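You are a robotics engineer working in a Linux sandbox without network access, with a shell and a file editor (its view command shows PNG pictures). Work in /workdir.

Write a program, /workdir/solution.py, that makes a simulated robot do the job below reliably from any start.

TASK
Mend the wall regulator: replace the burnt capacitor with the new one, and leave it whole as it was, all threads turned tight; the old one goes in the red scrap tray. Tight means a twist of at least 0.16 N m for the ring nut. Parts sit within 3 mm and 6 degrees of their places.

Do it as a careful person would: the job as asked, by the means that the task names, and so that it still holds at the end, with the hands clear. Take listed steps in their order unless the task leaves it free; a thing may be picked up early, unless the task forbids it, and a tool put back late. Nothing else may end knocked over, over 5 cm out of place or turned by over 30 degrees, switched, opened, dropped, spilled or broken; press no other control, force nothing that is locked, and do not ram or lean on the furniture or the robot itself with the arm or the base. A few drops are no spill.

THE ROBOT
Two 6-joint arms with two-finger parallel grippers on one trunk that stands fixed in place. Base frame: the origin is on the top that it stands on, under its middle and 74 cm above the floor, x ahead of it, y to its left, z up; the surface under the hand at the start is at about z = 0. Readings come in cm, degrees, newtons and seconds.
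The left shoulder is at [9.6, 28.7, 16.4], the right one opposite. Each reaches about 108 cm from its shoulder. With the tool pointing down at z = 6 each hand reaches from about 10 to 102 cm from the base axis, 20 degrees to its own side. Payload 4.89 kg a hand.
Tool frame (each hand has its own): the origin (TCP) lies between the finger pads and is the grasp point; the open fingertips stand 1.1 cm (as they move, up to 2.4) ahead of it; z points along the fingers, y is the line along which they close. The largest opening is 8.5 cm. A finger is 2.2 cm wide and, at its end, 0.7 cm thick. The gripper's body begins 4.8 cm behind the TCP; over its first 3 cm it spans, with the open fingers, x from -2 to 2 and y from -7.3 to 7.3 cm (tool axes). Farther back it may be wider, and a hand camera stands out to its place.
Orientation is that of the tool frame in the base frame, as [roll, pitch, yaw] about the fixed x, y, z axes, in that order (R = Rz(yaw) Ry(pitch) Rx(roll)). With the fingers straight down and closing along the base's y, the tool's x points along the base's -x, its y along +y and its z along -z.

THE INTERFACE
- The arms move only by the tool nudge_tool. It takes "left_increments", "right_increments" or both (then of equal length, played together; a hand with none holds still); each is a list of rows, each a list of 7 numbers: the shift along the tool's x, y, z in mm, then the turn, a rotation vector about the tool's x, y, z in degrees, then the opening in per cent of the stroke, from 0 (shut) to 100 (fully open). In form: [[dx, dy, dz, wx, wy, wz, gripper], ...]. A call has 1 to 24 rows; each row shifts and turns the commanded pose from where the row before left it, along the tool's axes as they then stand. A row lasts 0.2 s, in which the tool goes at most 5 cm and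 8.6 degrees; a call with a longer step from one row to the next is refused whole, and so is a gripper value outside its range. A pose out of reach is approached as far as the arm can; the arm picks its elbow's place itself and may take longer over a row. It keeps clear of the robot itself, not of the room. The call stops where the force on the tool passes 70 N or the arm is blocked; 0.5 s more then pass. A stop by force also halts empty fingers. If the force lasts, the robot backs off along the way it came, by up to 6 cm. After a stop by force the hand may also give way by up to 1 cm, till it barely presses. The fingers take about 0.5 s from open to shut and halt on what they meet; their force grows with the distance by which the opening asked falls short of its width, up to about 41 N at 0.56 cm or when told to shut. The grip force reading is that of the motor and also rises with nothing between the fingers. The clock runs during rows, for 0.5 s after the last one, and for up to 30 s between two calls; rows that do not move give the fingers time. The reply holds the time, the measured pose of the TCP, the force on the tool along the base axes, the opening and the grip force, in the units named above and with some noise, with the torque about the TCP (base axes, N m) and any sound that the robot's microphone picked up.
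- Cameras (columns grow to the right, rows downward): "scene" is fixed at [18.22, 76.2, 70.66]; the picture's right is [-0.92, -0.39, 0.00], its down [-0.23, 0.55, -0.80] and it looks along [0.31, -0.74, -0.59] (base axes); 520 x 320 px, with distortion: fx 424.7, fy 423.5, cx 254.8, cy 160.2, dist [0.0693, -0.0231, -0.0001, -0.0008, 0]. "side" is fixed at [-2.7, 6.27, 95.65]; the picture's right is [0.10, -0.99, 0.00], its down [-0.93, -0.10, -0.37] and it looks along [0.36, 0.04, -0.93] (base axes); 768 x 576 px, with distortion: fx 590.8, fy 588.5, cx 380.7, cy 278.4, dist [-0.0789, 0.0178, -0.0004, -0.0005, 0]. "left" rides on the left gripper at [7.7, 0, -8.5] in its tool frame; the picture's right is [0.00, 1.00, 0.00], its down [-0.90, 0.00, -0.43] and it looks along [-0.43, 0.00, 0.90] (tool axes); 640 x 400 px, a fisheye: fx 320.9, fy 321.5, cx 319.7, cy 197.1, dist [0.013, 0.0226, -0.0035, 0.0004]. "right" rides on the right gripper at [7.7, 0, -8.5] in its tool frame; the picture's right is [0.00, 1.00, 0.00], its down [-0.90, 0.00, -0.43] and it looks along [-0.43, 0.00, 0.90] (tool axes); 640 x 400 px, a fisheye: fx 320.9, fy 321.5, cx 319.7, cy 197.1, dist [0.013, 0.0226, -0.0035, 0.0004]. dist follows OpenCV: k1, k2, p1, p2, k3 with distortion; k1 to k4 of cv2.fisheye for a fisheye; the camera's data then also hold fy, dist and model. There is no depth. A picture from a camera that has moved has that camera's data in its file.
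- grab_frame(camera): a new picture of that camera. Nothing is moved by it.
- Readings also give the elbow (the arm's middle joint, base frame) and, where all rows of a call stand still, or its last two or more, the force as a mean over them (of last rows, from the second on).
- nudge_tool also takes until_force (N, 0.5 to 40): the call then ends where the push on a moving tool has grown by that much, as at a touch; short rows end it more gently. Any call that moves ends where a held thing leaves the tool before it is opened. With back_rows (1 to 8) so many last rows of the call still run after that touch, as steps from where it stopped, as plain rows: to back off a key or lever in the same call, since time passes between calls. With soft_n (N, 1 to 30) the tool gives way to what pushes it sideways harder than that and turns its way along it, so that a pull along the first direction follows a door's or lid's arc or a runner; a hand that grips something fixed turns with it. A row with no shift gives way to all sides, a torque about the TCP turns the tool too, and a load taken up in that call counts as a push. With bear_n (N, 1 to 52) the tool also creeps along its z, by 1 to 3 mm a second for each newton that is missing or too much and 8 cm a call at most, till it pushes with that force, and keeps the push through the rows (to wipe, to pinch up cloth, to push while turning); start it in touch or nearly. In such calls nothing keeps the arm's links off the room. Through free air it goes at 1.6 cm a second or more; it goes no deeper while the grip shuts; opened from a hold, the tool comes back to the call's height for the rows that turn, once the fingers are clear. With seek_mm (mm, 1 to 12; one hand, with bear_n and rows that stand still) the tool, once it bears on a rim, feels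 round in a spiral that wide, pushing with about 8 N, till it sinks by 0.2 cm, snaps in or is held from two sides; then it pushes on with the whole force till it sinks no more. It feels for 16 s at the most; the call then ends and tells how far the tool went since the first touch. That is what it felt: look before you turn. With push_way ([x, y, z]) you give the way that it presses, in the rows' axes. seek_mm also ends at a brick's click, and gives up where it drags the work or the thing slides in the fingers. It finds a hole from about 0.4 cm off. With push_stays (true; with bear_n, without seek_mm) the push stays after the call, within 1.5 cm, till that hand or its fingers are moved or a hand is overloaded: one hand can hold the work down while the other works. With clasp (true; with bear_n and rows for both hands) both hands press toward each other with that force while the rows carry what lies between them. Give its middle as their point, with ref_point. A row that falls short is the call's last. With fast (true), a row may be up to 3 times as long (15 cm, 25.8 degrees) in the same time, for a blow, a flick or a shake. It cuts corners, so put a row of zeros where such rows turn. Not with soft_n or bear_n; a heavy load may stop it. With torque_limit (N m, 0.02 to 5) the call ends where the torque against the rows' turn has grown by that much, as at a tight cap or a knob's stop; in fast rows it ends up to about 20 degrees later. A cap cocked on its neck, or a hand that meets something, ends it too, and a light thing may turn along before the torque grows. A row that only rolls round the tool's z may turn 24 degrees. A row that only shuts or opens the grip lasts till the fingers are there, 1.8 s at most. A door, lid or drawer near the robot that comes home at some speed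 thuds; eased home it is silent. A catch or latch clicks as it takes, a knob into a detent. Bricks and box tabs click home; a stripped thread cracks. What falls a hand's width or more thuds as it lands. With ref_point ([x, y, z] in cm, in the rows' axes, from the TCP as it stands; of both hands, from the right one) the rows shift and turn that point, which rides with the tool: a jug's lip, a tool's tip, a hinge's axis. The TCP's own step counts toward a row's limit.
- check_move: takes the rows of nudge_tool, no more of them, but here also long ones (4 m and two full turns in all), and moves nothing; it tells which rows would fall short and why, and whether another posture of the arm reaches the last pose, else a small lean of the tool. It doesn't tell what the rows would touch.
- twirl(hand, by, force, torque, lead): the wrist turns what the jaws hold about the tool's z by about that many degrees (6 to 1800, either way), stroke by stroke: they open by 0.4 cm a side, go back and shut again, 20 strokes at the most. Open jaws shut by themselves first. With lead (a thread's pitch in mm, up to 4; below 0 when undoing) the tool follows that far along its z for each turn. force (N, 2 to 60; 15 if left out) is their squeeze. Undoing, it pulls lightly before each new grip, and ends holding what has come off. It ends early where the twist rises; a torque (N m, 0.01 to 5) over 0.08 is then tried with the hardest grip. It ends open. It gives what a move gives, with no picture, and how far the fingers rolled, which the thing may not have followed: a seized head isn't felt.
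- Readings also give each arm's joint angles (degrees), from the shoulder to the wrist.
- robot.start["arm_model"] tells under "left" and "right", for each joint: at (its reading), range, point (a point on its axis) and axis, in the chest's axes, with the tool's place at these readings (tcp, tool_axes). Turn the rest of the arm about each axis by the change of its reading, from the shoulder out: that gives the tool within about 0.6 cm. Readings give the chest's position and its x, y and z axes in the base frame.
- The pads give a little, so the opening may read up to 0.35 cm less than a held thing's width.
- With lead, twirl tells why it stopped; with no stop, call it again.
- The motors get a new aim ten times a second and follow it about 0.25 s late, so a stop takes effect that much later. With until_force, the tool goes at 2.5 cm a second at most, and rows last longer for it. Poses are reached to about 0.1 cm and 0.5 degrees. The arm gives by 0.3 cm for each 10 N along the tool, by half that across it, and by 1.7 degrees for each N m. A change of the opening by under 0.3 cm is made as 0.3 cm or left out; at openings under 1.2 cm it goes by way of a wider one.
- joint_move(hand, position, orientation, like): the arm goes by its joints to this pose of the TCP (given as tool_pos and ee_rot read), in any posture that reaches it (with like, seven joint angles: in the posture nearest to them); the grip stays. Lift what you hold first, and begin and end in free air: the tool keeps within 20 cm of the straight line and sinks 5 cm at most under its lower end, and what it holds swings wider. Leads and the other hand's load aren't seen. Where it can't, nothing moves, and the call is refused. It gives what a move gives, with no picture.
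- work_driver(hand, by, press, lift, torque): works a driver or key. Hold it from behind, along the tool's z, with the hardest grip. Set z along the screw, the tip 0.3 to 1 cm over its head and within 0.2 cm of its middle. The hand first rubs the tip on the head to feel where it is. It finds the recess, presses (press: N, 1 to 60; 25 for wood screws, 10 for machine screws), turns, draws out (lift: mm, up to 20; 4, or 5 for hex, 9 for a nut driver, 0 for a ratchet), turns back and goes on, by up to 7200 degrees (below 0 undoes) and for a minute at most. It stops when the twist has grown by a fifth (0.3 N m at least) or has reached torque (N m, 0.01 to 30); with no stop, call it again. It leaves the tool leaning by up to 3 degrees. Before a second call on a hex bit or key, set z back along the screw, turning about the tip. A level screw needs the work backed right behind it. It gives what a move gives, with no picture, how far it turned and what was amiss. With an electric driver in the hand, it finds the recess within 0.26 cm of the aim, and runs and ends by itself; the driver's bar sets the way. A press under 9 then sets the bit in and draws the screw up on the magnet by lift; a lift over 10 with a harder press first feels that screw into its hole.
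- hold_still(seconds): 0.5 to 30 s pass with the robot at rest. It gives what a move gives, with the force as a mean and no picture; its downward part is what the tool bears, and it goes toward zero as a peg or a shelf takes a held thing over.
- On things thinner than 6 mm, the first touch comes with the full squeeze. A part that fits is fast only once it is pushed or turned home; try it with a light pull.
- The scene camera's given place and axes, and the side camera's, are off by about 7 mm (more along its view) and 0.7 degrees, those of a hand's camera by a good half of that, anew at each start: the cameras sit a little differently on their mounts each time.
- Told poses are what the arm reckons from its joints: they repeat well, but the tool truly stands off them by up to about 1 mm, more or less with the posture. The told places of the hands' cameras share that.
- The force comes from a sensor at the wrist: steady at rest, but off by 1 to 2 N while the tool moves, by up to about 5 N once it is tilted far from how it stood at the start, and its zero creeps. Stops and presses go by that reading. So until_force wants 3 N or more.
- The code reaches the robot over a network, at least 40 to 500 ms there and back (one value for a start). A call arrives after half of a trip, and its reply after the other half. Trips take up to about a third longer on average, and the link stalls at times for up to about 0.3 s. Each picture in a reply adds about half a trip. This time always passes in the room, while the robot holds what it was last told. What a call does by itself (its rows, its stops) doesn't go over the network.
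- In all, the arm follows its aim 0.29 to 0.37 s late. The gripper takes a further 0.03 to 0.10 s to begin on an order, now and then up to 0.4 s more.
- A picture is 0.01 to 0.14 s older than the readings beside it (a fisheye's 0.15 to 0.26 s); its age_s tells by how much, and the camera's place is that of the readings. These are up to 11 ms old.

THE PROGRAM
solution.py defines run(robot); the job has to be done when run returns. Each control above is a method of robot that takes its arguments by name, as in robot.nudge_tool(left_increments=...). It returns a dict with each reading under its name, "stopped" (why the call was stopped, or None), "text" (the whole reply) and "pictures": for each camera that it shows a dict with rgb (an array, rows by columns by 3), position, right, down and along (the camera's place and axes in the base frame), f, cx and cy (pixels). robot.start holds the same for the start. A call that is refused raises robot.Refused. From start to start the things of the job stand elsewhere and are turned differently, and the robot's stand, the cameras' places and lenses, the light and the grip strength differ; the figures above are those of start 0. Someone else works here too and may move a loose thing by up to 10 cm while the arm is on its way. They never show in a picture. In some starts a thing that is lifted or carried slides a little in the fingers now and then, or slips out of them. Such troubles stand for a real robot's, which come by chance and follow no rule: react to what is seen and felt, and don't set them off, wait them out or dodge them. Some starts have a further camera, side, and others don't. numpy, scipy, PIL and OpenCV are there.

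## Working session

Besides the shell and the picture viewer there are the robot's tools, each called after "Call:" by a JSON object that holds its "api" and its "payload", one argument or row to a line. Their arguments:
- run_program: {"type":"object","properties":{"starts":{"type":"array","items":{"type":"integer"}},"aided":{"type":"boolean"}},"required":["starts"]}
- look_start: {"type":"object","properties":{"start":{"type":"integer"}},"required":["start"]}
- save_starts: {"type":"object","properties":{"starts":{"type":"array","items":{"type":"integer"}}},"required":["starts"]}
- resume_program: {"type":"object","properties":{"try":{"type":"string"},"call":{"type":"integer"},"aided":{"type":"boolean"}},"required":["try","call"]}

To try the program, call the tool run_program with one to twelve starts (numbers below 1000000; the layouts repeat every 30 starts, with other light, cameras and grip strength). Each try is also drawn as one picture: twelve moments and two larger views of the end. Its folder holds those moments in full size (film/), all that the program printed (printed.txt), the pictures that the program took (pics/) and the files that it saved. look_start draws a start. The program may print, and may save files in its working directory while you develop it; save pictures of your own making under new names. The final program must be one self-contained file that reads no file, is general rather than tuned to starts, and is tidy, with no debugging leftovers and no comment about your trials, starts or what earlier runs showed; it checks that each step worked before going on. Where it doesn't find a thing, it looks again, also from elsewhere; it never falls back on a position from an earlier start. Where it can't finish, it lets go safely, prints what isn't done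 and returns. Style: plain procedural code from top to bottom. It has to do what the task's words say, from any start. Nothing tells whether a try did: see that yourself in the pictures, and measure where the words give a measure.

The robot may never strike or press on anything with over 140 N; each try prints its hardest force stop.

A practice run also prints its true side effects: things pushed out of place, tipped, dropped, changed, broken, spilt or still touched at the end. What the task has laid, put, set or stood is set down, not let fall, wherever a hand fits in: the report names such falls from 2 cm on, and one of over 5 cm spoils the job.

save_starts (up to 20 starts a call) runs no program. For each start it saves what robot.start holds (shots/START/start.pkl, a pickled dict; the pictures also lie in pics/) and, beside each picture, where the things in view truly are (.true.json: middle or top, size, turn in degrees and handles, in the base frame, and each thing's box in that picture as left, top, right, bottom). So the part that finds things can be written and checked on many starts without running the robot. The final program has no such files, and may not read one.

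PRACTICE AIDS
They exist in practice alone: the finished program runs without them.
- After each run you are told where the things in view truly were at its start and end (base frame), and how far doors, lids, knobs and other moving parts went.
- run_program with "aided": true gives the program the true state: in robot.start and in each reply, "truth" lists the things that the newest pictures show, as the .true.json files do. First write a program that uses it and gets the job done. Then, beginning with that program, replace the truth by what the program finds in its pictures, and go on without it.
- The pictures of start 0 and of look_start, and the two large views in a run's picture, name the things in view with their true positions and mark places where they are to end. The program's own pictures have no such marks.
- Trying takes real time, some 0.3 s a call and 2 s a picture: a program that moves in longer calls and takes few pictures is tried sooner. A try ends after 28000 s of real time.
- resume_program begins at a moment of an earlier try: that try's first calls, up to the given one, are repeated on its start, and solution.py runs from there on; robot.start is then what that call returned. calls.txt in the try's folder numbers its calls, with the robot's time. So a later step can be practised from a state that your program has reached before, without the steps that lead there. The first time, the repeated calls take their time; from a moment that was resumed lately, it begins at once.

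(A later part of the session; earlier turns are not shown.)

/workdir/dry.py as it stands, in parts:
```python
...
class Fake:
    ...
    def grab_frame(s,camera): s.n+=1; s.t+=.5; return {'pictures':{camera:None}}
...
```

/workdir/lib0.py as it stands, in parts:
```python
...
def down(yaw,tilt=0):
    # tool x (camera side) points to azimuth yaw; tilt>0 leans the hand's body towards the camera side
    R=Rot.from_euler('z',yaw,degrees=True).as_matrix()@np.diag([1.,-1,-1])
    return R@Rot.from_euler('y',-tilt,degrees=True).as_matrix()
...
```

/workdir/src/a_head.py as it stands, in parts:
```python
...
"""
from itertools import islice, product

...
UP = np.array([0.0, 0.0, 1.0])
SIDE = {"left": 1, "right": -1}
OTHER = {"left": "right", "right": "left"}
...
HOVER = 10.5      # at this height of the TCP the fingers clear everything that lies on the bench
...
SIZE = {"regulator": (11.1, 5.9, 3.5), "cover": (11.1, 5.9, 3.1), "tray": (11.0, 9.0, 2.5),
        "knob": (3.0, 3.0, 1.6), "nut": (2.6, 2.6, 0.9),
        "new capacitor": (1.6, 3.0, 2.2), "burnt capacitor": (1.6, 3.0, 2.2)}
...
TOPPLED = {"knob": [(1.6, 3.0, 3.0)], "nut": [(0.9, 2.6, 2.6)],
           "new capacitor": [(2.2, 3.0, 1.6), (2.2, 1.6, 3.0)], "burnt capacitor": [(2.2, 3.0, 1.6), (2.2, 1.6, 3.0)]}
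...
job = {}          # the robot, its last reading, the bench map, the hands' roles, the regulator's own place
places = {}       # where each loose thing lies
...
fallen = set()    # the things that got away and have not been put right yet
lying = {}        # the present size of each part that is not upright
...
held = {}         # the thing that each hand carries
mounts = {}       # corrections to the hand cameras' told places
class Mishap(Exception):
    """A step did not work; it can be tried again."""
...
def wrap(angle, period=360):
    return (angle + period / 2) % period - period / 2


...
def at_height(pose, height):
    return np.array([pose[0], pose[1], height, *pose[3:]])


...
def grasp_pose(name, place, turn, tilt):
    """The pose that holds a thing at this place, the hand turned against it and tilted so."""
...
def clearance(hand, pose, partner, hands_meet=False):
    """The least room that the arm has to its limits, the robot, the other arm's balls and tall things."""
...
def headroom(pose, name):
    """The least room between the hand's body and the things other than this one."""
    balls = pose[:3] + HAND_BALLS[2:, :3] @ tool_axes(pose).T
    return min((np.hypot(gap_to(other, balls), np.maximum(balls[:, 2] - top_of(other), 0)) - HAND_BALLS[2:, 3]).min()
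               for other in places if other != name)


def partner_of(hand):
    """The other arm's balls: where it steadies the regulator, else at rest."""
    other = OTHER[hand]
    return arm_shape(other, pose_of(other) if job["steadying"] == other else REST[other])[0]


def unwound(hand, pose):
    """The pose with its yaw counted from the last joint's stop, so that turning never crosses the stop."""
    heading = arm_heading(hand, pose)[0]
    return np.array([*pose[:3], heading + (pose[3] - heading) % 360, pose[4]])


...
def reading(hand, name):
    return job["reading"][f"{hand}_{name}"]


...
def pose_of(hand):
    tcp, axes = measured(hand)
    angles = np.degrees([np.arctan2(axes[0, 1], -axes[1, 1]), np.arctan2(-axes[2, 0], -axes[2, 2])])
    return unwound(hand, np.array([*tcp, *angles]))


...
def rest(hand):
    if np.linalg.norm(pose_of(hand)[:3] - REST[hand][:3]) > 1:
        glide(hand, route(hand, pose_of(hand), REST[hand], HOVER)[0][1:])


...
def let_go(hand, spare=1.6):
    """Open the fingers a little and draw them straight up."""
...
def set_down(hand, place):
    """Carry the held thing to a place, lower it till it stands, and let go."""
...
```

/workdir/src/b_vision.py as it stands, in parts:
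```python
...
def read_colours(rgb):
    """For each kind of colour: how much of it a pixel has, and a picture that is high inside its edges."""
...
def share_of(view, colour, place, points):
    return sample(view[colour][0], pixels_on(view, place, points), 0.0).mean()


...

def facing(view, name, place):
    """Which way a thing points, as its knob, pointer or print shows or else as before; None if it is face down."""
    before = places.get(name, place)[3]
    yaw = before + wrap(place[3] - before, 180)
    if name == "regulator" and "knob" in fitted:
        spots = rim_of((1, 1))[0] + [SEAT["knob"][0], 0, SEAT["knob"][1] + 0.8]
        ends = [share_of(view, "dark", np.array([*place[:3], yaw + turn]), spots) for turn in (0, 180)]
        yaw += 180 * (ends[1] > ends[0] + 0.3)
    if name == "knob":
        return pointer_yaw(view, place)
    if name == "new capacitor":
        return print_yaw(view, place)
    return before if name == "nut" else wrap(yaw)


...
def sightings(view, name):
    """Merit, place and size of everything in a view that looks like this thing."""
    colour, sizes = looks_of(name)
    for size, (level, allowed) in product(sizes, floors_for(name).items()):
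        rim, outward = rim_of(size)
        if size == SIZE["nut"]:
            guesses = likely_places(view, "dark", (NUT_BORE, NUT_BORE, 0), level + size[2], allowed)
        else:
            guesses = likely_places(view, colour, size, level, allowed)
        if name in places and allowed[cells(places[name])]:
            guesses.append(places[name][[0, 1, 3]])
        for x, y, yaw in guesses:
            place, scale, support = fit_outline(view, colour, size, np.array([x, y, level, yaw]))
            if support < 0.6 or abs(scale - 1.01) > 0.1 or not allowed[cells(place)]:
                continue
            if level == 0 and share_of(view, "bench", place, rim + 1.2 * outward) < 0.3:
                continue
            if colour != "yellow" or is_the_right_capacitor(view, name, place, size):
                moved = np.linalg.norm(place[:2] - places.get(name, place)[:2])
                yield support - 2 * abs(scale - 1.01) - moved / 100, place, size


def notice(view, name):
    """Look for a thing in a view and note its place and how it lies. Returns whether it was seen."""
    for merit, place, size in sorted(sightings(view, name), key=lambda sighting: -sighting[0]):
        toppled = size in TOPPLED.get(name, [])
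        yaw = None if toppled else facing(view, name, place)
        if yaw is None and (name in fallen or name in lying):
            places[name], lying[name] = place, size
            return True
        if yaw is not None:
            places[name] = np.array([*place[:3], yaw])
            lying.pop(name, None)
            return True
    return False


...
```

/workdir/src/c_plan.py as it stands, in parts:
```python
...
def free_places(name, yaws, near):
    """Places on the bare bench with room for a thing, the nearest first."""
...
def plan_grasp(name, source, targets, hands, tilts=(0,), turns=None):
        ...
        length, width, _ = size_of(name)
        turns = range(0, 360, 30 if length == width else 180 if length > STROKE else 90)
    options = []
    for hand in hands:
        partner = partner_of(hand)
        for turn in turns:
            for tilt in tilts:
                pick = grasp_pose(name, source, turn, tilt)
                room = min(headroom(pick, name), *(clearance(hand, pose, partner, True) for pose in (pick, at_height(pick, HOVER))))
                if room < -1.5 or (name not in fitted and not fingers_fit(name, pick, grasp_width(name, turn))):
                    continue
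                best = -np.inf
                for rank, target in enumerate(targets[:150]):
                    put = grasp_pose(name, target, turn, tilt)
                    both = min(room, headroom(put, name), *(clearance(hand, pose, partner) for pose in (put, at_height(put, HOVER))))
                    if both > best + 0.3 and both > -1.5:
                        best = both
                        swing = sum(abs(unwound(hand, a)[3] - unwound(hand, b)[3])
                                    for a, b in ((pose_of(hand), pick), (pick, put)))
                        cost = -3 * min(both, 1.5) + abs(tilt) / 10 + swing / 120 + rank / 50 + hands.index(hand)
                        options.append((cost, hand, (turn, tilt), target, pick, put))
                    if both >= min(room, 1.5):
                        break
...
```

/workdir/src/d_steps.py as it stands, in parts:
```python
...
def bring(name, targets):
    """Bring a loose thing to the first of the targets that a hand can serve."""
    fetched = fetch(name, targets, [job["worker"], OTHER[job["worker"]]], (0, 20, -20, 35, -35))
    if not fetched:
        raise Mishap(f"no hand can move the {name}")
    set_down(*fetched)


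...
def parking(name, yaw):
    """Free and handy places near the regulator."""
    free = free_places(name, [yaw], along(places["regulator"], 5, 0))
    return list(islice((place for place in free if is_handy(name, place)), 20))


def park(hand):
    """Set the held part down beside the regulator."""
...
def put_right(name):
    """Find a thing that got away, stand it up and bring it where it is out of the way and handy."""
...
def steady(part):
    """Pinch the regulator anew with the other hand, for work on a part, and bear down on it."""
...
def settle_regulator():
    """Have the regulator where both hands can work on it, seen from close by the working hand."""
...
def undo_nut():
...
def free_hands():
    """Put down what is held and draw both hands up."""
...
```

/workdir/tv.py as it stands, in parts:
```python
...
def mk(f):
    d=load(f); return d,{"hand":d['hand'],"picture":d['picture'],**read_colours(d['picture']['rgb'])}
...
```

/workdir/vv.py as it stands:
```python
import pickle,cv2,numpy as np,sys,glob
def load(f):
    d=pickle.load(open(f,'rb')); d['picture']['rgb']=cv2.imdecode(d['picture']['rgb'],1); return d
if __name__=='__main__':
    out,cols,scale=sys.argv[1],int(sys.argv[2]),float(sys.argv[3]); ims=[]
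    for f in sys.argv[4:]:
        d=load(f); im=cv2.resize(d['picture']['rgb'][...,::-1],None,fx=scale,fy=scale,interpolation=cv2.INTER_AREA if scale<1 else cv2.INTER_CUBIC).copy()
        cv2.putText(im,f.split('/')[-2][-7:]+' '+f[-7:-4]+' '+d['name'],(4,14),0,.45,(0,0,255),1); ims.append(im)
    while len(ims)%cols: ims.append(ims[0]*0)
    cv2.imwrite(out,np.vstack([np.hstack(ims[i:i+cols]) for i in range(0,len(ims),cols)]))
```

```bash
cd /workdir && cat src/d_steps.py
```

```text
# ---------------------------------------------------------------- handling things

def take(hand, name, place, grasp):
    close_on(hand, grasp_pose(name, place, *grasp), grasp_width(name, grasp[0]), name,
             spare=1.2 if name in fitted and name != "cover" else 2.0)
    if name == "regulator":
        job.setdefault("home", place)
    lift_off(hand, name, grasp)


def fetch(name, targets, hands, tilts=(0,)):
    """Look at a loose thing and pick it up. Returns the hand and the target, or None if no grasp serves."""
    for _ in range(3):
        plan = plan_grasp(name, places[name], targets(), hands, tilts)
        if not plan:
            return None
        hand, (turn, _), _ = plan
        look(hand, name, places[name][3] + turn)
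        plan = plan_grasp(name, places[name], targets(), [hand], tilts)
        if plan:
            take(hand, name, places[name], plan[1])
            return hand, plan[2]
    return None


def bring(name, targets):
    """Bring a loose thing to the first of the targets that a hand can serve."""
    fetched = fetch(name, targets, [job["worker"], OTHER[job["worker"]]], (0, 20, -20, 35, -35))
    if not fetched:
        raise Mishap(f"no hand can move the {name}")
    set_down(*fetched)


def is_handy(name, place):
    """Whether the working hand can take a part up from here, and the steadying hand stays clear of it."""
    hand, site = job["worker"], places["regulator"]
    partner = arm_shape(OTHER[hand], steadying_pose(site, "nut"))[0]
    if np.linalg.norm(partner[CAMERA_BALL, :2] - place[:2]) < 4 + max(SIZE[name]) / 2:
        return False
    poses = [grasp_pose(name, np.array([*place[:3], site[3]]), turn, 0) for turn in (0, 45, -45)]
    return all(clearance(hand, at_height(pose, height), partner) > 1 for pose in poses for height in (pose[2], HOVER))


def parking(name, yaw):
    """Free and handy places near the regulator."""
    free = free_places(name, [yaw], along(places["regulator"], 5, 0))
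    return list(islice((place for place in free if is_handy(name, place)), 20))


def park(hand):
    """Set the held part down beside the regulator."""
    name, partner = held[hand], partner_of(hand)
    for turn in (0, 45, -45, 90, -90):
        for place in parking(name, pose_of(hand)[3] - job["grasp"][0] + turn)[:8]:
            goal = grasp_pose(name, place, *job["grasp"])
            if min(headroom(goal, name), *(clearance(hand, pose, partner) for pose in (goal, at_height(goal, HOVER)))) > 0.5:
                return set_down(hand, place)
    raise Mishap(f"there is no room to put the {name} down")


def rolling_hand(name, place):
    """A hand that has room to turn a part over at this place, or None."""
    poses = [grasp_pose(name, place, 0, tilt) for tilt in ROLL_TILTS[::3]]
    for hand in (job["worker"], OTHER[job["worker"]]):
        partner = partner_of(hand)
        if all(min(headroom(pose, name), clearance(hand, pose, partner), clearance(hand, at_height(pose, HOVER), partner)) > 0.7
               for pose in poses) and np.ptp([unwound(hand, pose)[3] for pose in poses]) < 1:
            return hand
    return None


def roll_over(name, quarters):
    """Turn a part over on the bench by quarter turns, about the line along which the fingers close."""
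    def spots():
        free = free_places(name, range(0, 360, 30), places[name])
        return list(islice((place for place in free if rolling_hand(name, place)), 30))

    def ways():
        turns = range(0, 360, 30 if size_of(name)[0] == size_of(name)[1] else 180)
        options = [places[name] + [0, 0, 0, turn] for turn in turns]
        roomy = places[name][2] == 0 and room_without(name)[cells(places[name])] > 4.5
        return [place for place in options if roomy and rolling_hand(name, place)]

    if not ways():
        bring(name, spots)
        look(job["worker"], name, places[name][3])
    if not ways():
        raise Mishap(f"there is no room to turn the {name} over")
    place = ways()[0]
    hand, width = rolling_hand(name, place), grasp_width(name, 0)
    fallen.add(name)
    for quarter in range(quarters):
        length, _, height = size_of(name)
        leans = [grasp_pose(name, along(place, -0.3, 0), 0, tilt) for tilt in ROLL_TILTS]
        if quarter == 0:
            close_on(hand, leans[0], width, name)
        else:
            glide(hand, [at_height(pose, pose[2] + 0.3) for pose in leans[::-1]])
            feel_down(hand, leans[0])
            if abs(set_jaws(hand, 0) - width) > 0.35:
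                raise Mishap(f"the fingers did not close on the {name}")
        lift_off(hand, name, (0, 0))
        grip = tool_axes(leans[0]).T @ (leans[0][:3] - along(place, 0, height / 2)[:3])
        swing = [np.array([*(along(place, 0, 2.6)[:3] + tool_axes(pose) @ grip), *pose[3:]]) for pose in leans]
        glide(hand, swing)
        feel_down(hand, at_height(swing[-1], swing[-1][2] - 2.9 + length / 2), gentle=1.0)
        places[held.pop(hand)], lying[name] = place, (height, width, length)
        set_jaws(hand, width + 1.2)
    let_go(hand)
    look(hand, name, place[3])


def put_right(name):
    """Find a thing that got away, stand it up and bring it where it is out of the way and handy."""
    look(job["worker"], name, pose_of(job["worker"])[3])
    if name not in ("regulator", "tray", "burnt capacitor"):
        for _ in range(4):
            if name in lying:
                roll_over(name, 2 if lying[name] == SIZE[name] else 1)
        if name in lying:
            raise Mishap(f"the {name} does not stand upright")
        place = places[name]
        if place[2] > 0 or gap_to("regulator", place) < 2 + max(SIZE[name]) / 2 or not is_handy(name, place):
            bring(name, lambda: parking(name, places["regulator"][3]))
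    fallen.discard(name)


def steady(part):
    """Pinch the regulator anew with the other hand, for work on a part, and bear down on it."""
    hand, width = OTHER[job["worker"]], SIZE["regulator"][1]
    pose = steadying_pose(places["regulator"], part)
    if job["steadying"] == hand:
        set_jaws(hand, width + 1.4)
        if feel_down(hand, pose) or abs(set_jaws(hand, 0) - width) > 0.35:
            raise Mishap("the regulator could not be held")
    else:
        close_on(hand, pose, width, "regulator")
        job["steadying"] = hand
    if part == "nut":
        nudge(hand, [row(hand)] * 3, bear_n=8, push_way=list(tool_axes(pose).T @ -UP), push_stays=True)


def look_at_regulator():
    return look(job["worker"], "regulator", places["regulator"][3])


def settle_regulator():
    """Have the regulator where both hands can work on it, seen from close by the working hand."""
    for attempt in range(3):
        if "site" in job:
            look_at_regulator()
            if is_near(places["regulator"], job["site"]):
                return
        if is_work_site(places["regulator"], 0 if attempt or mounts else 1.5):
            job["worker"] = "right" if wrap(places["regulator"][3]) < 0 else "left"
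            if job["worker"] not in mounts:
                calibrate(job["worker"])
            look_at_regulator()
            if is_work_site(places["regulator"], -0.3):
                job["site"] = places["regulator"]
                return
        for hand in SIDE:
            let_go(hand)
        bring("regulator", work_sites)
    raise Mishap("there is no place where both hands can work")


def fetch_part(name):
    """Pick a loose part up with the working hand, so that it can go to its seat."""
    for _ in range(2):
        if fetch(name, lambda: [seat_of(name)], [job["worker"]]):
            if name in lying:
                put_back(job["worker"])
                fallen.add(name)
                raise Mishap(f"the {name} is not upright")
            return
        let_go(OTHER[job["worker"]])
        bring(name, lambda: parking(name, places["regulator"][3]))
        settle_regulator()
    raise Mishap(f"the {name} is out of the working hand's reach")


def insert(hand, above=0.0):
    """Lower the held part till it rests this far above its seat, feeling for the way in where it stops short.

    Returns False if nothing takes the part there."""
    name = held[hand]
    goal = grasp_pose(name, seat_of(name) + [0, 0, above, 0], *job["grasp"])
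    carry(hand, goal)
    if not feel_down(hand, at_height(goal, goal[2] - 0.35), gentle=2.2):
        return False
    if pose_of(hand)[2] > goal[2] + 0.2:
        nudge(hand, [row(hand)] * 3, bear_n=10)
    for _ in range(2):
        if pose_of(hand)[2] > goal[2] + 0.45:
            nudge(hand, [row(hand)] * 3, bear_n=8, seek_mm=4)
    if pose_of(hand)[2] > goal[2] + 0.45:
        raise Mishap(f"the {name} stops {pose_of(hand)[2] - goal[2]:.1f} cm above its seat")
    return True


def fit_part(name, above=0.0):
    """Bring a loose part to its seat and draw the hand off it."""
    hand = job["worker"]
    fetch_part(name)
    if not insert(hand, above):
        raise Mishap(f"the {name} does not meet its seat")
    fitted.add(name)
    let_go(hand, spare=1.0)


def press_home(name, spot, force):
    """Press on a fitted part with the shut fingertips, and make sure by touch that its top is at the right height."""
    hand, top = job["worker"], SEAT[name][1] + SIZE[name][2]
    goal = np.array([*along(places["regulator"], spot, top + tip_reach(0))[:3], pose_of(hand)[3], 0])
    set_jaws(hand, 0)
    travel(hand, at_height(goal, max(HOVER, goal[2] + 2)))
    if feel_down(hand, at_height(goal, goal[2] - 0.5), gentle=1.5) and pose_of(hand)[2] < goal[2] + 0.8:
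        nudge(hand, [row(hand)] * 8, bear_n=force)
    excess = pose_of(hand)[2] - goal[2]
    glide(hand, [at_height(goal, max(HOVER, goal[2] + 2 + force / 25))], step=2)
    if abs(excess) > 0.22:
        fitted.discard(name)
        fallen.add(name)
        places[name] = seat_of(name)
        raise Mishap(f"the {name} is {excess:.1f} cm off its height")


def wind(hand, degrees, **options):
    """Turn the held nut clockwise, following its thread."""
    count = int(np.ceil(abs(degrees) / 24))
    rows = [row(hand, (0, 0, THREAD_PITCH * degrees / 360 / count), (0, 0, degrees / count))] * count
    stopped = nudge(hand, rows, **options)["stopped"]
    if not stopped:
        job["nut raised"] -= THREAD_PITCH * degrees / 360
    return stopped


def nut_pose(turn):
    return grasp_pose("nut", seat_of("nut") + [0, 0, max(job["nut raised"], 0.05), 0], turn, 0)


def regrip_nut(hand, turn):
    """Open the fingers, roll the hand back to this turn against the regulator and grip the nut again."""
    degrees = wrap(pose_of(hand)[3] - places["regulator"][3]) - turn
    count = max(1, int(np.ceil(abs(degrees) / 24)))
    jaws[hand] = SIZE["nut"][0] + 1
    rows = [row(hand)] + [row(hand, turn=(0, 0, degrees / count))] * count
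    rows += [row(hand, (0, 0, aims[hand][0][2] - nut_pose(turn)[2]))]
    jaws[hand] = 0
    nudge(hand, rows + [row(hand)])
    if abs(reading(hand, "gripper_width") - SIZE["nut"][0]) > 0.3:
        raise Mishap("the fingers lost the nut")


def draw_nut_tight(hand):
    """Twist the gripped nut up to its torque. Returns whether it took that torque almost at once."""
    reply = job["reading"] = job["robot"].twirl(hand=hand, by=2 * SWING, force=40, torque=TIGHT, lead=10 * THREAD_PITCH)
    aims[hand], jaws[hand] = measured(hand), reading(hand, "gripper_width")
    job["nut raised"] -= THREAD_PITCH * reply["fingers rolled"] / 360
    return "rose to the torque" in (reply["stopped"] or "") and reply["fingers rolled"] < 15


# ---------------------------------------------------------------- the steps of the job

def pull_knob():
    if "knob" in fitted:
        settle_regulator()
        steady("knob")
        hand = job["worker"]
        take(hand, "knob", along(places["regulator"], SEAT["knob"][0] + 0.15, SEAT["knob"][1]), (0, 20))
        start = pose_of(hand)
        if glide(hand, [at_height(start, start[2] + 3)], step=0.2, until_force=40)["stopped"]:
            if pose_of(hand)[2] < start[2] + 2:
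                put_back(hand)
                raise Mishap("the knob does not come off")
        park(hand)


def undo_nut():
    hand = job["worker"]
    if "nut" in fitted:
        if job["steadying"] is None:
            settle_regulator()
        steady("nut")
        look_at_regulator()
        close_on(hand, nut_pose(-SWING), SIZE["nut"][0], "nut", spare=1.2)
        for _ in range(22):
            wind(hand, -2 * SWING)
            pose = pose_of(hand)
            if job["nut raised"] > THREAD_LENGTH:
                job["nut raised"] = THREAD_LENGTH + 0.01
                if not glide(hand, [at_height(pose, pose[2] + 1.5)], step=0.15, until_force=5)["stopped"]:
                    lift_off(hand, "nut", (SWING, 0))
                    park(hand)
                    break
                glide(hand, [pose], step=0.2)
            regrip_nut(hand, -SWING)
        else:
            raise Mishap("the nut does not come off")
    let_go(OTHER[hand])


def lift_cover():
    if "cover" in fitted:
        settle_regulator()
        take(job["worker"], "cover", seat_of("cover"), (0, 0))
        park(job["worker"])


def tray_spots():
    tray = places["tray"]
    return [np.array([*along(tray, shift, 0.4)[:3], tray[3] + turn]) for shift in (0, 1.2, -1.2) for turn in (0, 90, 180, 270)]


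def scrap_burnt_capacitor():
    name, hands = "burnt capacitor", [job["worker"], OTHER[job["worker"]]]
    plan = plan_grasp(name, seat_of(name) if name in fitted else places[name], tray_spots(), hands, turns=(0, 180))
    hand = plan[0] if plan else job["worker"]
    if name in fitted:
        look(hand, "tray", pose_of(hand)[3])
        settle_regulator()
        plan = plan_grasp(name, seat_of(name), tray_spots(), hands, turns=(0, 180))
        hand = plan[0] if plan else job["worker"]
        take(hand, name, seat_of(name), plan[1] if plan else (0, 0))
        if plan:
            set_down(hand, plan[2])
        else:
            park(hand)
    for _ in range(3):
        if not notice(look(hand, "tray", pose_of(hand)[3]), name):
            look(hand, name, pose_of(hand)[3])
        if places[name][2] > 0 and gap_to("tray", places[name]) == 0:
            return
        bring(name, tray_spots)
    raise Mishap("the burnt capacitor is not in the tray")


def seat_new_capacitor():
    name = "new capacitor"
    settle_regulator()
    if name not in fitted:
        fit_part(name)
    press_home(name, SEAT[name][0], 20)


def put_cover_on():
    settle_regulator()
    if "cover" not in fitted:
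        fit_part("cover")
    press_home("cover", -1, 15)


def start_nut():
    """Set the nut on its thread. One that the thread does not take lies upside down and is turned over."""
    hand = job["worker"]
    fetch_part("nut")
    job["grasp"] = SWING, 0
    if job["steadying"] is None or not insert(hand, THREAD_LENGTH):
        inverted = job["steadying"] is not None
        park(hand)
        let_go(OTHER[hand])
        if inverted:
            roll_over("nut", 2)
        raise Mishap("the thread does not take the nut")
    fitted.add(held.pop(hand))
    job["nut raised"] = THREAD_LENGTH


def tighten_nut():
    """Run the nut down, then tighten it till it stays tight when the regulator is let go and held anew."""
    settle_regulator()
    steady("nut")
    look_at_regulator()
    hand = job["worker"]
    if "nut" in fitted:
        close_on(hand, nut_pose(SWING), SIZE["nut"][0], "nut", spare=1.2)
    else:
        start_nut()
    while job["nut raised"] > 0.15 and not wind(hand, 2 * SWING, torque_limit=0.15):
        regrip_nut(hand, SWING)
    tight_in_a_row = 0
    for _ in range(14):
        regrip_nut(hand, SWING)
        tight_in_a_row = tight_in_a_row + 1 if draw_nut_tight(hand) else 0
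        if tight_in_a_row == 2:
            break
        steady("nut")
    else:
        raise Mishap("the nut does not come up tight")
    let_go(hand)
    if job["nut raised"] > 0.25:
        undo_nut()
        raise Mishap("the nut bound before it was down")
    let_go(OTHER[hand])


def push_knob_on():
    hand = job["worker"]
    settle_regulator()
    if "knob" not in fitted:
        job["snapped"] = False
        fit_part("knob", 0.12)
    for _ in range(5):
        pointer = pointer_yaw(look_at_regulator(), seat_of("knob"))
        askew = 0 if pointer is None else wrap(pointer - places["regulator"][3])
        if abs(askew) > 2.5:
            pose = grasp_pose("knob", seat_of("knob") + [0, 0, 0.3, 0], np.clip(askew / 2, -60, 60), 0)
            close_on(hand, pose, SIZE["knob"][0], "knob", spare=1.2)
            glide(hand, [pose_of(hand) - [0, 0, 0, np.clip(askew, -120, 120), 0]])
            let_go(hand, spare=1.0)
        elif job.get("knob pressed") and job["snapped"] and pointer is not None:
            return
        else:
            press_home("knob", SEAT["knob"][0], 52)
            job["knob pressed"] = True
    raise Mishap("the knob does not snap home with its pointer at OFF")


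def put_regulator_back():
    if "home" in job:
        if not is_near(places["regulator"], job["home"]):
            bring("regulator", lambda: [job["home"]])
        look(job["worker"], "regulator", pose_of(job["worker"])[3])
        if not is_near(places["regulator"], job["home"]):
            raise Mishap("the regulator is not where it was")


def free_hands():
    """Put down what is held and draw both hands up."""
    for hand in (job["worker"], OTHER[job["worker"]]):
        name = held.get(hand)
        if name:
            try:
                if name == "regulator":
                    raise Mishap
                park(hand)
            except Mishap:
                if hand in held:
                    spots = free_places(name, [pose_of(hand)[3] - job["grasp"][0]], pose_of(hand))
                    set_down(hand, spots[0])
        let_go(hand)


def run(robot):
    job.update(robot=robot, reading=robot.start, steadying=None, worker="right", snapped=False)
    job.update({"nut raised": 0.0, "bare": np.ones(GRID.shape[:2], bool), "tall": np.full((*GRID.shape[:2], 1), 99.0)})
    jaws.update(left=STROKE, right=STROKE)
    aims.update({hand: measured(hand) for hand in SIDE})
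    fitted.update(("knob", "nut", "cover", "burnt capacitor"))
    steps = [("find the things", survey),
             ("pull the knob off", pull_knob),
             ("undo the ring nut", undo_nut),
             ("lift the cover off", lift_cover),
             ("put the burnt capacitor in the tray", scrap_burnt_capacitor),
             ("seat the new capacitor", seat_new_capacitor),
             ("put the cover on", put_cover_on),
             ("tighten the ring nut", tighten_nut),
             ("push the knob on", push_knob_on),
             ("put the regulator back", put_regulator_back),
             ("make sure of the scrap", scrap_burnt_capacitor)]
    for number, (title, step) in enumerate(steps):
        for attempt in range(7):
            try:
                if attempt:
                    free_hands()
                for name in sorted(fallen):
                    put_right(name)
                step()
                print("done:", title)
                break
            except (Mishap, robot.Refused) as trouble:
                print(f"{title}: {trouble}")
        else:
            print("not done:", "; ".join(title for title, _ in steps[number:]))
            break
    free_hands()
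    for hand in SIDE:
        rest(hand)
```

```bash
cd /workdir && cat src/h_log.py src/h_truth.py dry.py tv.py lg.sh; ls runs | tail -30
```

```text
# ================================================================ harness: log
import time as _time
_nudge=nudge
_T0=_time.time()
def nudge(hand,rows,**o):
    try:
        return _nudge(hand,rows,**o)
    finally:
        r=job['reading']; import sys
        who=[]; f=sys._getframe(1)
        while f and len(who)<3: who.append(f.f_code.co_name); f=f.f_back
        extra=[l[:170] for l in r['text'].split('\n') if not l.startswith(('left_','right_','chest','time_s','left joints allow','right joints allow','stopped in row','stops so far'))]
        print(f"      t{r['time_s']:.0f} {hand[0]} {'<'.join(who)} n{len(rows)}",np.round(pose_of(hand),2).tolist(),'F',reading(hand,'force'),'Tz',reading(hand,'wrist_torque')[2],'w',reading(hand,'gripper_width'),reading(hand,'grip_force'),'STOP '+r['stopped'][:90] if r['stopped'] else '',extra or '')
_run=run
def run(robot):
    try: _run(robot)
    finally: print('real seconds',round(_time.time()-_T0),'cpu',round(_time.process_time()))

# ================================================================ harness: truth in place of vision
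import pickle, time
NAMES={"regulator":"regulator base","cover":"regulator cover","tray":"red scrap tray","knob":"speed knob","nut":"ring nut","new capacitor":"new capacitor","burnt capacitor":"burnt capacitor"}
H={'n':0,'T':{},'t0':time.time()}
def take_view(hand):
    r=job["robot"].grab_frame(camera=hand)
    T={t['name']:t for t in r.get('truth') or []}; H['T'].update(T)
    H['n']+=1
    return {"hand":hand,"picture":r["pictures"][hand],"truth":T,'n':H['n']}
def keep(view,name):
    p=dict(view['picture']); p['rgb']=cv2.imencode('.png',p['rgb'])[1]
    pickle.dump(dict(hand=view['hand'],picture=p,truth=view['truth'],name=name,fitted=set(fitted),places=dict(places),steadying=job['steadying']),open(f"view{view['n']:03d}.pkl",'wb'))
def tplace(t):
    if 'top' in t: return np.array([*t['top'][:2],0,t['yaw']],float)
    return np.array([*t['centre'][:2],t['foot_top_z'][0],t['yaw']],float)
def notice(view,name):
    keep(view,name)
    t=view['truth'].get(NAMES[name])
    if t is None: return False
    places[name]=tplace(t); print('   seen',view['n'],name,places[name],t.get('tilt')); return True
def fit_mount(views):
    for v in views: keep(v,'calib')
    mounts[views[0]['hand']]=np.zeros(6)
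def pointer_yaw(view,place):
    return view['truth']['speed knob']['yaw']
def map_bench(views):
    for v in views: keep(v,'survey')
    t=H['T']['regulator leaflet']
    loc=turned(GRID-t['centre'][:2],-t['yaw'])
    blocked=(np.abs(loc)<np.array(t['size'][:2])/2).all(-1)
    job['bare']=~blocked&(GRID[...,0]>0)&(GRID[...,1]>-48)&(GRID[...,1]<52)
    map_tall(blocked)
import sys,pickle,time,io,contextlib,numpy as np,traceback
from scipy.spatial.transform import Rotation
from lay import things
SRC=''.join(open('src/'+f).read() for f in ('a_head.py','b_vision.py','c_plan.py','d_steps.py','h_truth.py'))
class Fake:
    class Refused(Exception): pass
    def __init__(s,n,g):
        s.start=pickle.load(open(f'shots/{n}/start.pkl','rb')); s.r={k:v for k,v in s.start.items() if k!='pictures'}; s.g=g; s.t=0; s.n=0; s.least=9; s.where=''
    def check_move(s,**k): return {'text':'every row is in reach'}
    def grab_frame(s,camera): s.n+=1; s.t+=.5; return {'pictures':{camera:None}}
    def nudge_tool(s,**k):
        h='left' if 'left_increments' in k else 'right'; rows=k[h+'_increments']; assert 1<=len(rows)<=24
        p=np.array(s.r[h+'_tool_pos'],float); R=Rotation.from_euler('xyz',s.r[h+'_ee_rot'],degrees=True).as_matrix()
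        f=sys._getframe(1); names=[]; loc={}
        while f: names.append(f.f_code.co_name); loc.setdefault(f.f_code.co_name,f.f_locals); f=f.f_back
        g=s.g; r=dict(s.r); r['stopped']=None; r['text']=''; s.r=r
        for w in rows:
            assert np.linalg.norm(w[:3])<=50 and (np.linalg.norm(w[3:6])<=8.6 or (abs(w[5])<=24 and np.hypot(w[3],w[4])<1e-6)),w
            assert 0<=w[6]<=100
            p=p+R@np.array(w[:3])/10; R=R@Rotation.from_rotvec(w[3:6],degrees=True).as_matrix(); s.t+=max(.2,np.linalg.norm(w[:3])/25 if 'until_force' in k else 0)
            r[h+'_tool_pos']=p.tolist(); r[h+'_ee_rot']=Rotation.from_matrix(R).as_euler('xyz',degrees=True).tolist(); g['job']['reading']=r
            o=g['OTHER'][h]; c=g['clearance'](h,g['pose_of'](h),g['arm_shape'](o,g['pose_of'](o))[0],True)
            if c<s.least and s.t>12: s.least=c; s.where=(h,names[1:5],g['pose_of'](h).round())
        s.t+=.9
        if rows[-1][6]>0: r[h+'_gripper_width']=rows[-1][6]*.0853
        elif 'close_on' in loc: r[h+'_gripper_width']=loc['close_on']['width']
        elif 'steady' in loc: r[h+'_gripper_width']=5.9
        elif 'regrip_nut' in loc: r[h+'_gripper_width']=2.6
        elif 'press' in loc: r[h+'_gripper_width']=0
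        if 'feel_down' in loc and names[2] in('set_down','insert','press'):
            r['stopped']='touch'; r[h+'_tool_pos'][2]=loc[names[2]]['goal'][2]
        if 'wind' in loc and 'tighten_nut' in loc and g['job']['nut raised']<.08: r['stopped']='torque'
        r[h+'_wrist_torque']=[0,0,.3 if names[1]=='tighten_nut' else 0]
        if 'bear_n' in k: r['text']='heard: snap'
        return r
def one(n,verbose=False):
    g={}; exec(SRC,g); T=things(n); rob=Fake(n,g); g['H']['T'].update(T); g['keep']=lambda *a:0
    log=[]
    def notice(view,name):
        if name not in g['places']: g['places'][name]=g['tplace'](T[g['NAMES'][name]])
        return True
    g['notice']=notice; g['pointer_yaw']=lambda v,p:p[3]
    lo=g['lift_off']; sd=g['set_down']
    def lift_off(h,name,grasp): log.append(f"{h[0]}:{name[:5]}{grasp}"); lo(h,name,grasp)
    def set_down(h,place): log.append('>'+str(np.round(place[[0,1,3]]).astype(int).tolist()).replace(' ','')); sd(h,place)
    g['lift_off']=lift_off; g['set_down']=set_down
    t=time.time(); buf=io.StringIO()
    with contextlib.redirect_stdout(buf): g['run'](rob)
    bad=[l for l in buf.getvalue().split('\n') if l and not l.startswith('done')]
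    print(n,f'cpu {time.time()-t:.0f} sim {rob.t:.0f} pics {rob.n} least {rob.least:.1f}',rob.where if rob.least<-.3 else '',' '.join(log).replace(', ',','),bad or '',flush=True)
for n in (map(int,sys.argv[1:]) if sys.argv[1:] else range(30)):
    try: one(n)
    except Exception: print(n); traceback.print_exc(); break
import sys,time
from vv import *
exec(open('src/a_head.py').read()+open('src/b_vision.py').read())
NAMES={"regulator":"regulator base","cover":"regulator cover","tray":"red scrap tray","knob":"speed knob","nut":"ring nut","new capacitor":"new capacitor","burnt capacitor":"burnt capacitor"}
def tplace(t):
    if 'top' in t: return np.array([*t['top'][:2],0,t['yaw']],float)
    return np.array([*t['centre'][:2],t['foot_top_z'][0],t['yaw']],float)
def mk(f):
    d=load(f); return d,{"hand":d['hand'],"picture":d['picture'],**read_colours(d['picture']['rgb'])}
def state(d):
    fitted.clear(); fitted.update(d['fitted']); places.clear(); places.update(d['places']); fallen.clear(); fallen.update(d.get('fallen',())); lying.clear(); lying.update(d.get('lying',{}))
if __name__=='__main__':
  for run in sys.argv[1:]:
    print(run); mounts.clear()
    vs=[mk(f)+(f,) for f in sorted(glob.glob(run+'/view*.pkl'))]
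    cal=[x for x in vs if x[0]['name']=='calib']
    if cal:
        state(cal[0][0]); fit_mount([v for d,v,f in cal]); tp=tplace(cal[0][0]['truth']['regulator base'])
        print(' mount',{k:np.round(m,2).tolist() for k,m in mounts.items()},'err',np.round(places['regulator']-tp,2))
    errs=[]
    for d,v,f in vs:
        for name in (('regulator','tray','new capacitor') if d['name']=='survey' else ['regulator'] if d['name']=='calib' else [d['name']]):
            if NAMES[name] not in d['truth']: continue
            state(d)
            if d['name']=='survey': places.clear()
            tp=tplace(d['truth'][NAMES[name]])
            S=sorted(sightings(v,name),key=lambda s:-s[0]); ok=notice(v,name)
            false=[float(round(m,2)) for m,p,_ in S if np.hypot(*(p-tp)[:2])>1.5]
            e=places[name]-tp if ok else None
            if ok: e[3]=0 if name=='nut' else wrap(e[3],180 if name in('tray','burnt capacitor') else 360)
            near=v['hand'] in mounts and d['name']!='survey'
            if ok and near: errs.append(e)
            if not ok or false or S[0][0]<.7 or np.hypot(*e[:2])>(.2 if near else .9) or abs(e[2])>.1 or abs(e[3])>2:
                print('  ',f[-7:-4],d['hand'][0],name[:7].ljust(7),(f"{e[0]:5.2f} {e[1]:5.2f} {e[2]:4.1f} {e[3]:6.1f} merit {S[0][0]:.2f}" if ok else 'MISSED'),false or '')
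    if errs: print('   mean',np.mean(errs,0).round(2),'sd',np.std(errs,0).round(2))
#!/bin/bash
# lg.sh run [from_t to_t]: compact log
f=runs/$1/printed.txt
sed -e 's/STOP stopped in row \([0-9]*\) ([a-z]* hand): \(.\{0,28\}\).*/STOP \1 \2/' -e 's/^ *//' $f | awk -v a=${2:-0} -v b=${3:-99999} '/^t[0-9]/{t=substr($1,2)+0} (t>=a&&t<=b){print}' | cut -c1-220
003_start0
004_start0
005_start27
006_start27
007_start27
008_start29
009_start29
010_start29
011_start29
012_start29
013_start29
014_start29
015_start29
016_start29
017_start29
018_start29
019_start22
020_start0
020_start12
021_start7
022_start1
022_start12
022_start16
022_start27
022_start29
023_start16
024_start1
025_start1
026_start1
```

```bash
cd /workdir && python - <<'E'
import re
p='src/b_vision.py'; s=open(p).read()
s=s.replace('''            if level == 0 and share_of(view, "bench", place, rim + 1.2 * outward) < 0.3:
                continue
''','''            if level == 0 and share_of(view, "bench", place, rim + 1.2 * outward) < 0.3:
                continue
            if level == 0 and support < 0.75 and share_of(view, colour, place, rim + 0.6 * outward + size[2] * UP) > 0.25:
                continue
''')
s=s.replace('''        if yaw is None and (name in fallen or name in lying):
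            places[name], lying[name] = place, size
            return True
        if yaw is not None:
            places[name] = np.array([*place[:3], yaw])
            lying.pop(name, None)
            return True
    return False
''','''        if yaw is None and (name in fallen or name in lying):
            places[name], lying[name] = place, size
        else:
            places[name] = np.array([*place[:3], nearest_yaw(name, place) if yaw is None else yaw])
            lying.pop(name, None)
        return True
    return False
''')
s=s.replace('''def facing(view, name, place):
    """Which way a thing points, as its knob, pointer or print shows or else as before; None if it is face down."""
    before = places.get(name, place)[3]
    yaw = before + wrap(place[3] - before, 180)
''','''def nearest_yaw(name, place):
    """Of the yaws that a thing's outline allows, the one that is nearest to how it lay before."""
    before = places.get(name, place)[3]
    return wrap(before + wrap(place[3] - before, 180) * (SIZE[name][0] != SIZE[name][1]))


def facing(view, name, place):
    """Which way a thing points, as its knob, pointer or print shows or else as before; None if it is face down."""
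    yaw = nearest_yaw(name, place)
''')
s=s.replace('''    return before if name == "nut" else wrap(yaw)
''','''    return wrap(yaw)
''')
s=s.replace('''    for merit, place, size in sorted(sightings(view, name), key=lambda sighting: -sighting[0]):
        toppled = size in TOPPLED.get(name, [])
        yaw = None if toppled else facing(view, name, place)
        if yaw is None and (name in fallen or name in lying):
            places[name], lying[name] = place, size
        else:
            places[name] = np.array([*place[:3], nearest_yaw(name, place) if yaw is None else yaw])
            lying.pop(name, None)
        return True
    return False
''','''    _, place, size = max(sightings(view, name), key=lambda sighting: sighting[0], default=(0, None, None))
    if place is None:
        return False
    yaw = None if size in TOPPLED.get(name, []) else facing(view, name, place)
    if yaw is None and (name in fallen or name in lying):
        places[name], lying[name] = place, size
    else:
        places[name] = np.array([*place[:3], nearest_yaw(name, place) if yaw is None else yaw])
        lying.pop(name, None)
    return True
''')
open(p,'w').write(s)
E
time python tv.py runs/020_start0 runs/020_start12 runs/022_start1 runs/022_start16 runs/022_start27 runs/022_start29
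```

```text
runs/020_start0
 mount {'right': [0.25, -0.3, 0.5, 0.1, 0.06, 0.03]} err [-0.16  0.05  0.   -0.37]
   001 l new cap  0.16  0.38  0.0 -180.0 merit 0.84 
   mean [-0.12  0.04  0.   -0.21] sd [0.03 0.02 0.   0.25]
runs/020_start12
 mount {'right': [-0.12, 0.5, 0.54, -0.06, 0.15, 0.04]} err [-0.06  0.05  0.   -0.22]
   007 r regulat  0.10  0.11  0.0   -0.3 merit 0.68 
   mean [-0.04  0.06  0.   -0.25] sd [0.06 0.02 0.   0.06]
runs/022_start1
 mount {'right': [0.18, -0.25, 0.76, -0.49, -0.06, -0.04]} err [-0.04 -0.04  0.    0.25]
   009 r regulat -0.07  0.00  0.0    0.5 merit 0.95 [0.3]
   021 r regulat -0.11 -0.02  0.0    0.2 merit 0.98 [0.33]
   022 r regulat -0.11 -0.11  0.0    0.1 merit 0.95 [0.3]
   023 r regulat -0.11 -0.08  0.0    0.1 merit 0.98 [0.29]
   024 r regulat -0.12 -0.01  0.0    0.1 merit 0.96 [0.31]
   025 r regulat -0.01 -0.10  0.0    1.1 merit 0.98 [0.3]
   027 r regulat -0.06 -0.05  0.0    1.0 merit 0.98 [0.29]
   028 r regulat -0.01 -0.08  0.0    0.9 merit 0.98 [0.29]
   mean [-0.07 -0.05  0.    0.37] sd [0.04 0.03 0.   0.29]
runs/022_start16
 mount {'right': [0.23, -0.12, -0.35, 0.06, 0.26, 0.06]} err [-0.07  0.13  0.   -0.31]
   mean [-0.05  0.11  0.   -0.06] sd [0.04 0.03 0.   0.39]
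runs/022_start27
 mount {'right': [0.71, 0.02, -0.07, -0.15, -0.29, -0.09]} err [-0.06 -0.05  0.   -0.1 ]
   020 r nut     -0.06 -0.03  0.0    0.0 merit 0.98 [0.45, 0.43]
   023 r nut     MISSED 
   mean [-0.07 -0.05  0.   -0.12] sd [0.03 0.03 0.   0.33]
runs/022_start29
 mount {'right': [0.12, 0.03, 0.15, -0.03, 0.17, 0.06]} err [ 0.13  0.07  0.   -0.68]
   001 l regulat -0.18  1.27  0.0   -0.7 merit 0.79 
   mean [ 0.08  0.1   0.   -0.48] sd [0.04 0.03 0.   0.23]
real	1m28.786s
user	1m26.714s
sys	0m0.825s
```

```bash
cd /workdir && cat vv.py && python - <<'E'
from tv import *
d,v=mk('runs/022_start27/view023.pkl')
print(d['places'].get('nut'), d['truth']['ring nut'])
cv2.imwrite('v/t.png',cv2.cvtColor(d['picture']['rgb'],cv2.COLOR_RGB2BGR))
E
```

```text
import pickle,cv2,numpy as np,sys,glob
def load(f):
    d=pickle.load(open(f,'rb')); d['picture']['rgb']=cv2.imdecode(d['picture']['rgb'],1); return d
if __name__=='__main__':
    out,cols,scale=sys.argv[1],int(sys.argv[2]),float(sys.argv[3]); ims=[]
    for f in sys.argv[4:]:
        d=load(f); im=cv2.resize(d['picture']['rgb'][...,::-1],None,fx=scale,fy=scale,interpolation=cv2.INTER_AREA if scale<1 else cv2.INTER_CUBIC).copy()
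        cv2.putText(im,f.split('/')[-2][-7:]+' '+f[-7:-4]+' '+d['name'],(4,14),0,.45,(0,0,255),1); ims.append(im)
    while len(ims)%cols: ims.append(ims[0]*0)
    cv2.imwrite(out,np.vstack([np.hstack(ims[i:i+cols]) for i in range(0,len(ims),cols)]))
[ 33.6   1.    0.  -82. ] {'name': 'ring nut', 'centre': [28.8, -5.9, 0.5], 'size': [2.6, 2.6, 0.9], 'yaw': -88.0, 'tilt': 0, 'foot_top_z': [0.0, 0.9]}
```

View /workdir/v/t.png

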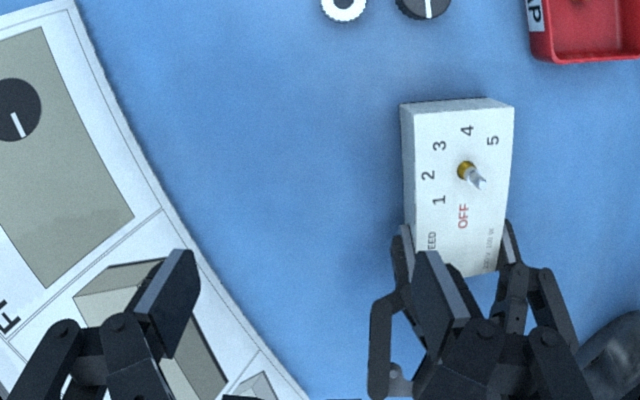

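```bash
cd /workdir && python - <<'E'
p='src/d_steps.py'; s=open(p).read()
s=s.replace('''    """Set the held part down beside the regulator."""
    name, partner = held[hand], partner_of(hand)
    for turn in (0, 45, -45, 90, -90):
        for place in parking(name, pose_of(hand)[3] - job["grasp"][0] + turn)[:8]:
            goal = grasp_pose(name, place, *job["grasp"])
            if min(headroom(goal, name), *(clearance(hand, pose, partner) for pose in (goal, at_height(goal, HOVER)))) > 0.5:
                return set_down(hand, place)
    raise''','''    """Set the held thing down: a part beside the regulator if there is room, else on the nearest free place."""
    name, partner = held[hand], partner_of(hand)
    here = pose_of(hand)[:4] - [0, 0, 0, job["grasp"][0]]
    yaws = here[3] + np.array([0, 45, -45, 90, -90])
    handy = (place for yaw in yaws if name != "regulator" for place in parking(name, yaw)[:8])
    for place in chain(handy, free_places(name, yaws, here)[:300]):
        if room_at(hand, grasp_pose(name, place, *job["grasp"]), name, partner) > 0.5:
            return set_down(hand, place)
    raise''')
s=s.replace('''        if all(min(headroom(pose, name), clearance(hand, pose, partner), clearance(hand, at_height(pose, HOVER), partner)) > 0.7
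               for pose in poses) and np.ptp([unwound(hand, pose)[3] for pose in poses]) < 1:
''','''        crosses_stop = np.ptp([unwound(hand, pose)[3] for pose in poses]) > 1
        if not crosses_stop and all(room_at(hand, pose, name, partner) > 0.7 for pose in poses):
''')
s=s.replace('''def undo_nut():
    hand = job["worker"]
    if "nut" in fitted:
        if job["steadying"] is None:
            settle_regulator()
        steady("nut")
''','''def undo_nut():
    if "nut" in fitted:
        if job["steadying"] is None:
            settle_regulator()
        hand = job["worker"]
        steady("nut")
''')
s=s.replace('''            raise Mishap("the nut does not come off")
    let_go(OTHER[hand])
''','''            raise Mishap("the nut does not come off")
    free_hands()
''')
s=s.replace('''    hand = job["worker"]
    settle_regulator()
    if "knob" not in fitted:
''','''    settle_regulator()
    hand = job["worker"]
    if "knob" not in fitted:
''')
i=s.index('def free_hands():'); j=s.index('def run(robot):')
s=s[:i]+'''def attempt(title, step):
    """Carry out a step; where it goes wrong, clear up and try again. Returns whether it was done."""
    for failures in range(7):
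        try:
            if failures:
                free_hands()
            for name in sorted(fallen.intersection(places)):
                put_right(name)
            step()
            print("done:", title)
            return True
        except (Mishap, job["robot"].Refused) as trouble:
            print(f"{title}: {trouble}")
    return False


def withdraw():
    free_hands()
    for hand in SIDE:
        rest(hand)


'''+s[j:]
i=s.index('    for number, (title, step) in enumerate(steps):')
s=s[:i]+'''    for number, (title, step) in enumerate(steps):
        if not attempt(title, step):
            print("not done:", "; ".join(title for title, _ in steps[number:]))
            break
    fallen.clear()
    if not attempt("draw the hands clear", withdraw):
        print("not done: draw the hands clear")
'''
s=s.replace('''def rolling_hand(name, place):''','''def free_hands():
    """Put down what is held and draw both hands up."""
    for hand in (job["worker"], OTHER[job["worker"]]):
        if hand in held:
            park(hand)
        let_go(hand)


def rolling_hand(name, place):''')
s=s.replace('''        for hand in SIDE:
            let_go(hand)
        bring("regulator", work_sites)''','''        free_hands()
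        bring("regulator", work_sites)''')
s=s.replace('''    for attempt in range(3):
        if "site" in job:''','''    for moves in range(3):
        if "site" in job:''').replace('0 if attempt or mounts else 1.5','0 if moves or mounts else 1.5')
open(p,'w').write(s)

p='src/a_head.py'; s=open(p).read()
s=s.replace('from itertools import islice, product','from itertools import chain, islice, product')
s=s.replace('''def partner_of(hand):''','''def room_at(hand, pose, name, partner, hands_meet=False):
    """The least room that an arm has when it holds a thing in this pose, and on its way down to it."""
    stages = pose, at_height(pose, HOVER)
    return min(headroom(pose, name), *(clearance(hand, stage, partner, hands_meet) for stage in stages))


def partner_of(hand):''')
open(p,'w').write(s)
p='src/c_plan.py'; s=open(p).read()
s=s.replace('room = min(headroom(pick, name), *(clearance(hand, pose, partner, True) for pose in (pick, at_height(pick, HOVER))))','room = room_at(hand, pick, name, partner, True)')
s=s.replace('both = min(room, headroom(put, name), *(clearance(hand, pose, partner) for pose in (put, at_height(put, HOVER))))','both = min(room, room_at(hand, put, name, partner))')
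open(p,'w').write(s)
E
cat > src/h_log.py <<'E'

# ================================================================ harness: log
import time as _time, pickle as _pickle, sys as _sys
_T0=_time.time(); _H={'n':0}
_NAMES={"regulator":"regulator base","cover":"regulator cover","tray":"red scrap tray","knob":"speed knob","nut":"ring nut","new capacitor":"new capacitor","burnt capacitor":"burnt capacitor"}
def _line(hand,what):
    r=job['reading']
    extra=[l[:170] for l in r['text'].split('\n') if not l.startswith(('left_','right_','chest','time_s','left joints allow','right joints allow','stopped in row','stops so far'))]
    print(f"      t{r['time_s']:.0f} {hand[0]} {what}",np.round(pose_of(hand),2).tolist(),'F',reading(hand,'force'),'Tz',reading(hand,'wrist_torque')[2],'w',reading(hand,'gripper_width'),reading(hand,'grip_force'),'STOP '+r['stopped'][:90] if r['stopped'] else '',extra or '')
_nudge=nudge
def nudge(hand,rows,**o):
    try:
        return _nudge(hand,rows,**o)
    finally:
        who=[]; f=_sys._getframe(1)
        while f and len(who)<3: who.append(f.f_code.co_name); f=f.f_back
        _line(hand,f"{'<'.join(who)} n{len(rows)}")
_tight=draw_nut_tight
def draw_nut_tight(hand):
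    try: return _tight(hand)
    finally: _line(hand,f"twirl rolled {job['reading'].get('fingers rolled')} raised {job['nut raised']:.2f}")
def take_view(hand):
    r=job["robot"].grab_frame(camera=hand); _H['n']+=1; p=r["pictures"][hand]
    return {"hand":hand,"picture":p,"truth":{t['name']:t for t in r.get('truth') or []},'n':_H['n'],**read_colours(p['rgb'])}
def _keep(view,name):
    p=dict(view['picture']); p['rgb']=cv2.imencode('.png',p['rgb'])[1]
    _pickle.dump(dict(hand=view['hand'],picture=p,truth=view['truth'],name=name,fitted=set(fitted),places=dict(places),fallen=set(fallen),lying=dict(lying),mounts=dict(mounts),steadying=job['steadying']),open(f"view{view['n']:03d}.pkl",'wb'))
_notice=notice
def notice(view,name):
    _keep(view,name); ok=_notice(view,name); t=view['truth'].get(_NAMES[name])
    print('   view',view['n'],name,np.round(places[name],2).tolist() if ok else 'NOT SEEN',lying.get(name,''),('truth',t.get('centre',t.get('top')),t['yaw'],t.get('tilt')) if t else '')
    return ok
_fit_mount=fit_mount
def fit_mount(views):
    for v in views: _keep(v,'calib')
    _fit_mount(views); print('   mount',{k:np.round(m,2).tolist() for k,m in mounts.items()},np.round(places['regulator'],2))
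_map_bench=map_bench
def map_bench(views):
    for v in views: _keep(v,'survey')
    _map_bench(views)
_run=run
def run(robot):
    try: _run(robot)
    finally: print('real seconds',round(_time.time()-_T0),'cpu',round(_time.process_time()))
E
cat > src/x_survey.py <<'E'

_attempt=attempt
def attempt(title,step):
    return _attempt(title,step) if step is survey else True
E
cat > mk.sh <<'E'
#!/bin/bash
# mk.sh [extra parts]: build solution.py
cd /workdir/src && cat a_head.py b_vision.py c_plan.py d_steps.py "$@" > ../solution.py && python -m py_compile ../solution.py && echo built
E
chmod +x mk.sh; ./mk.sh h_log.py x_survey.py
```

```text
built
```

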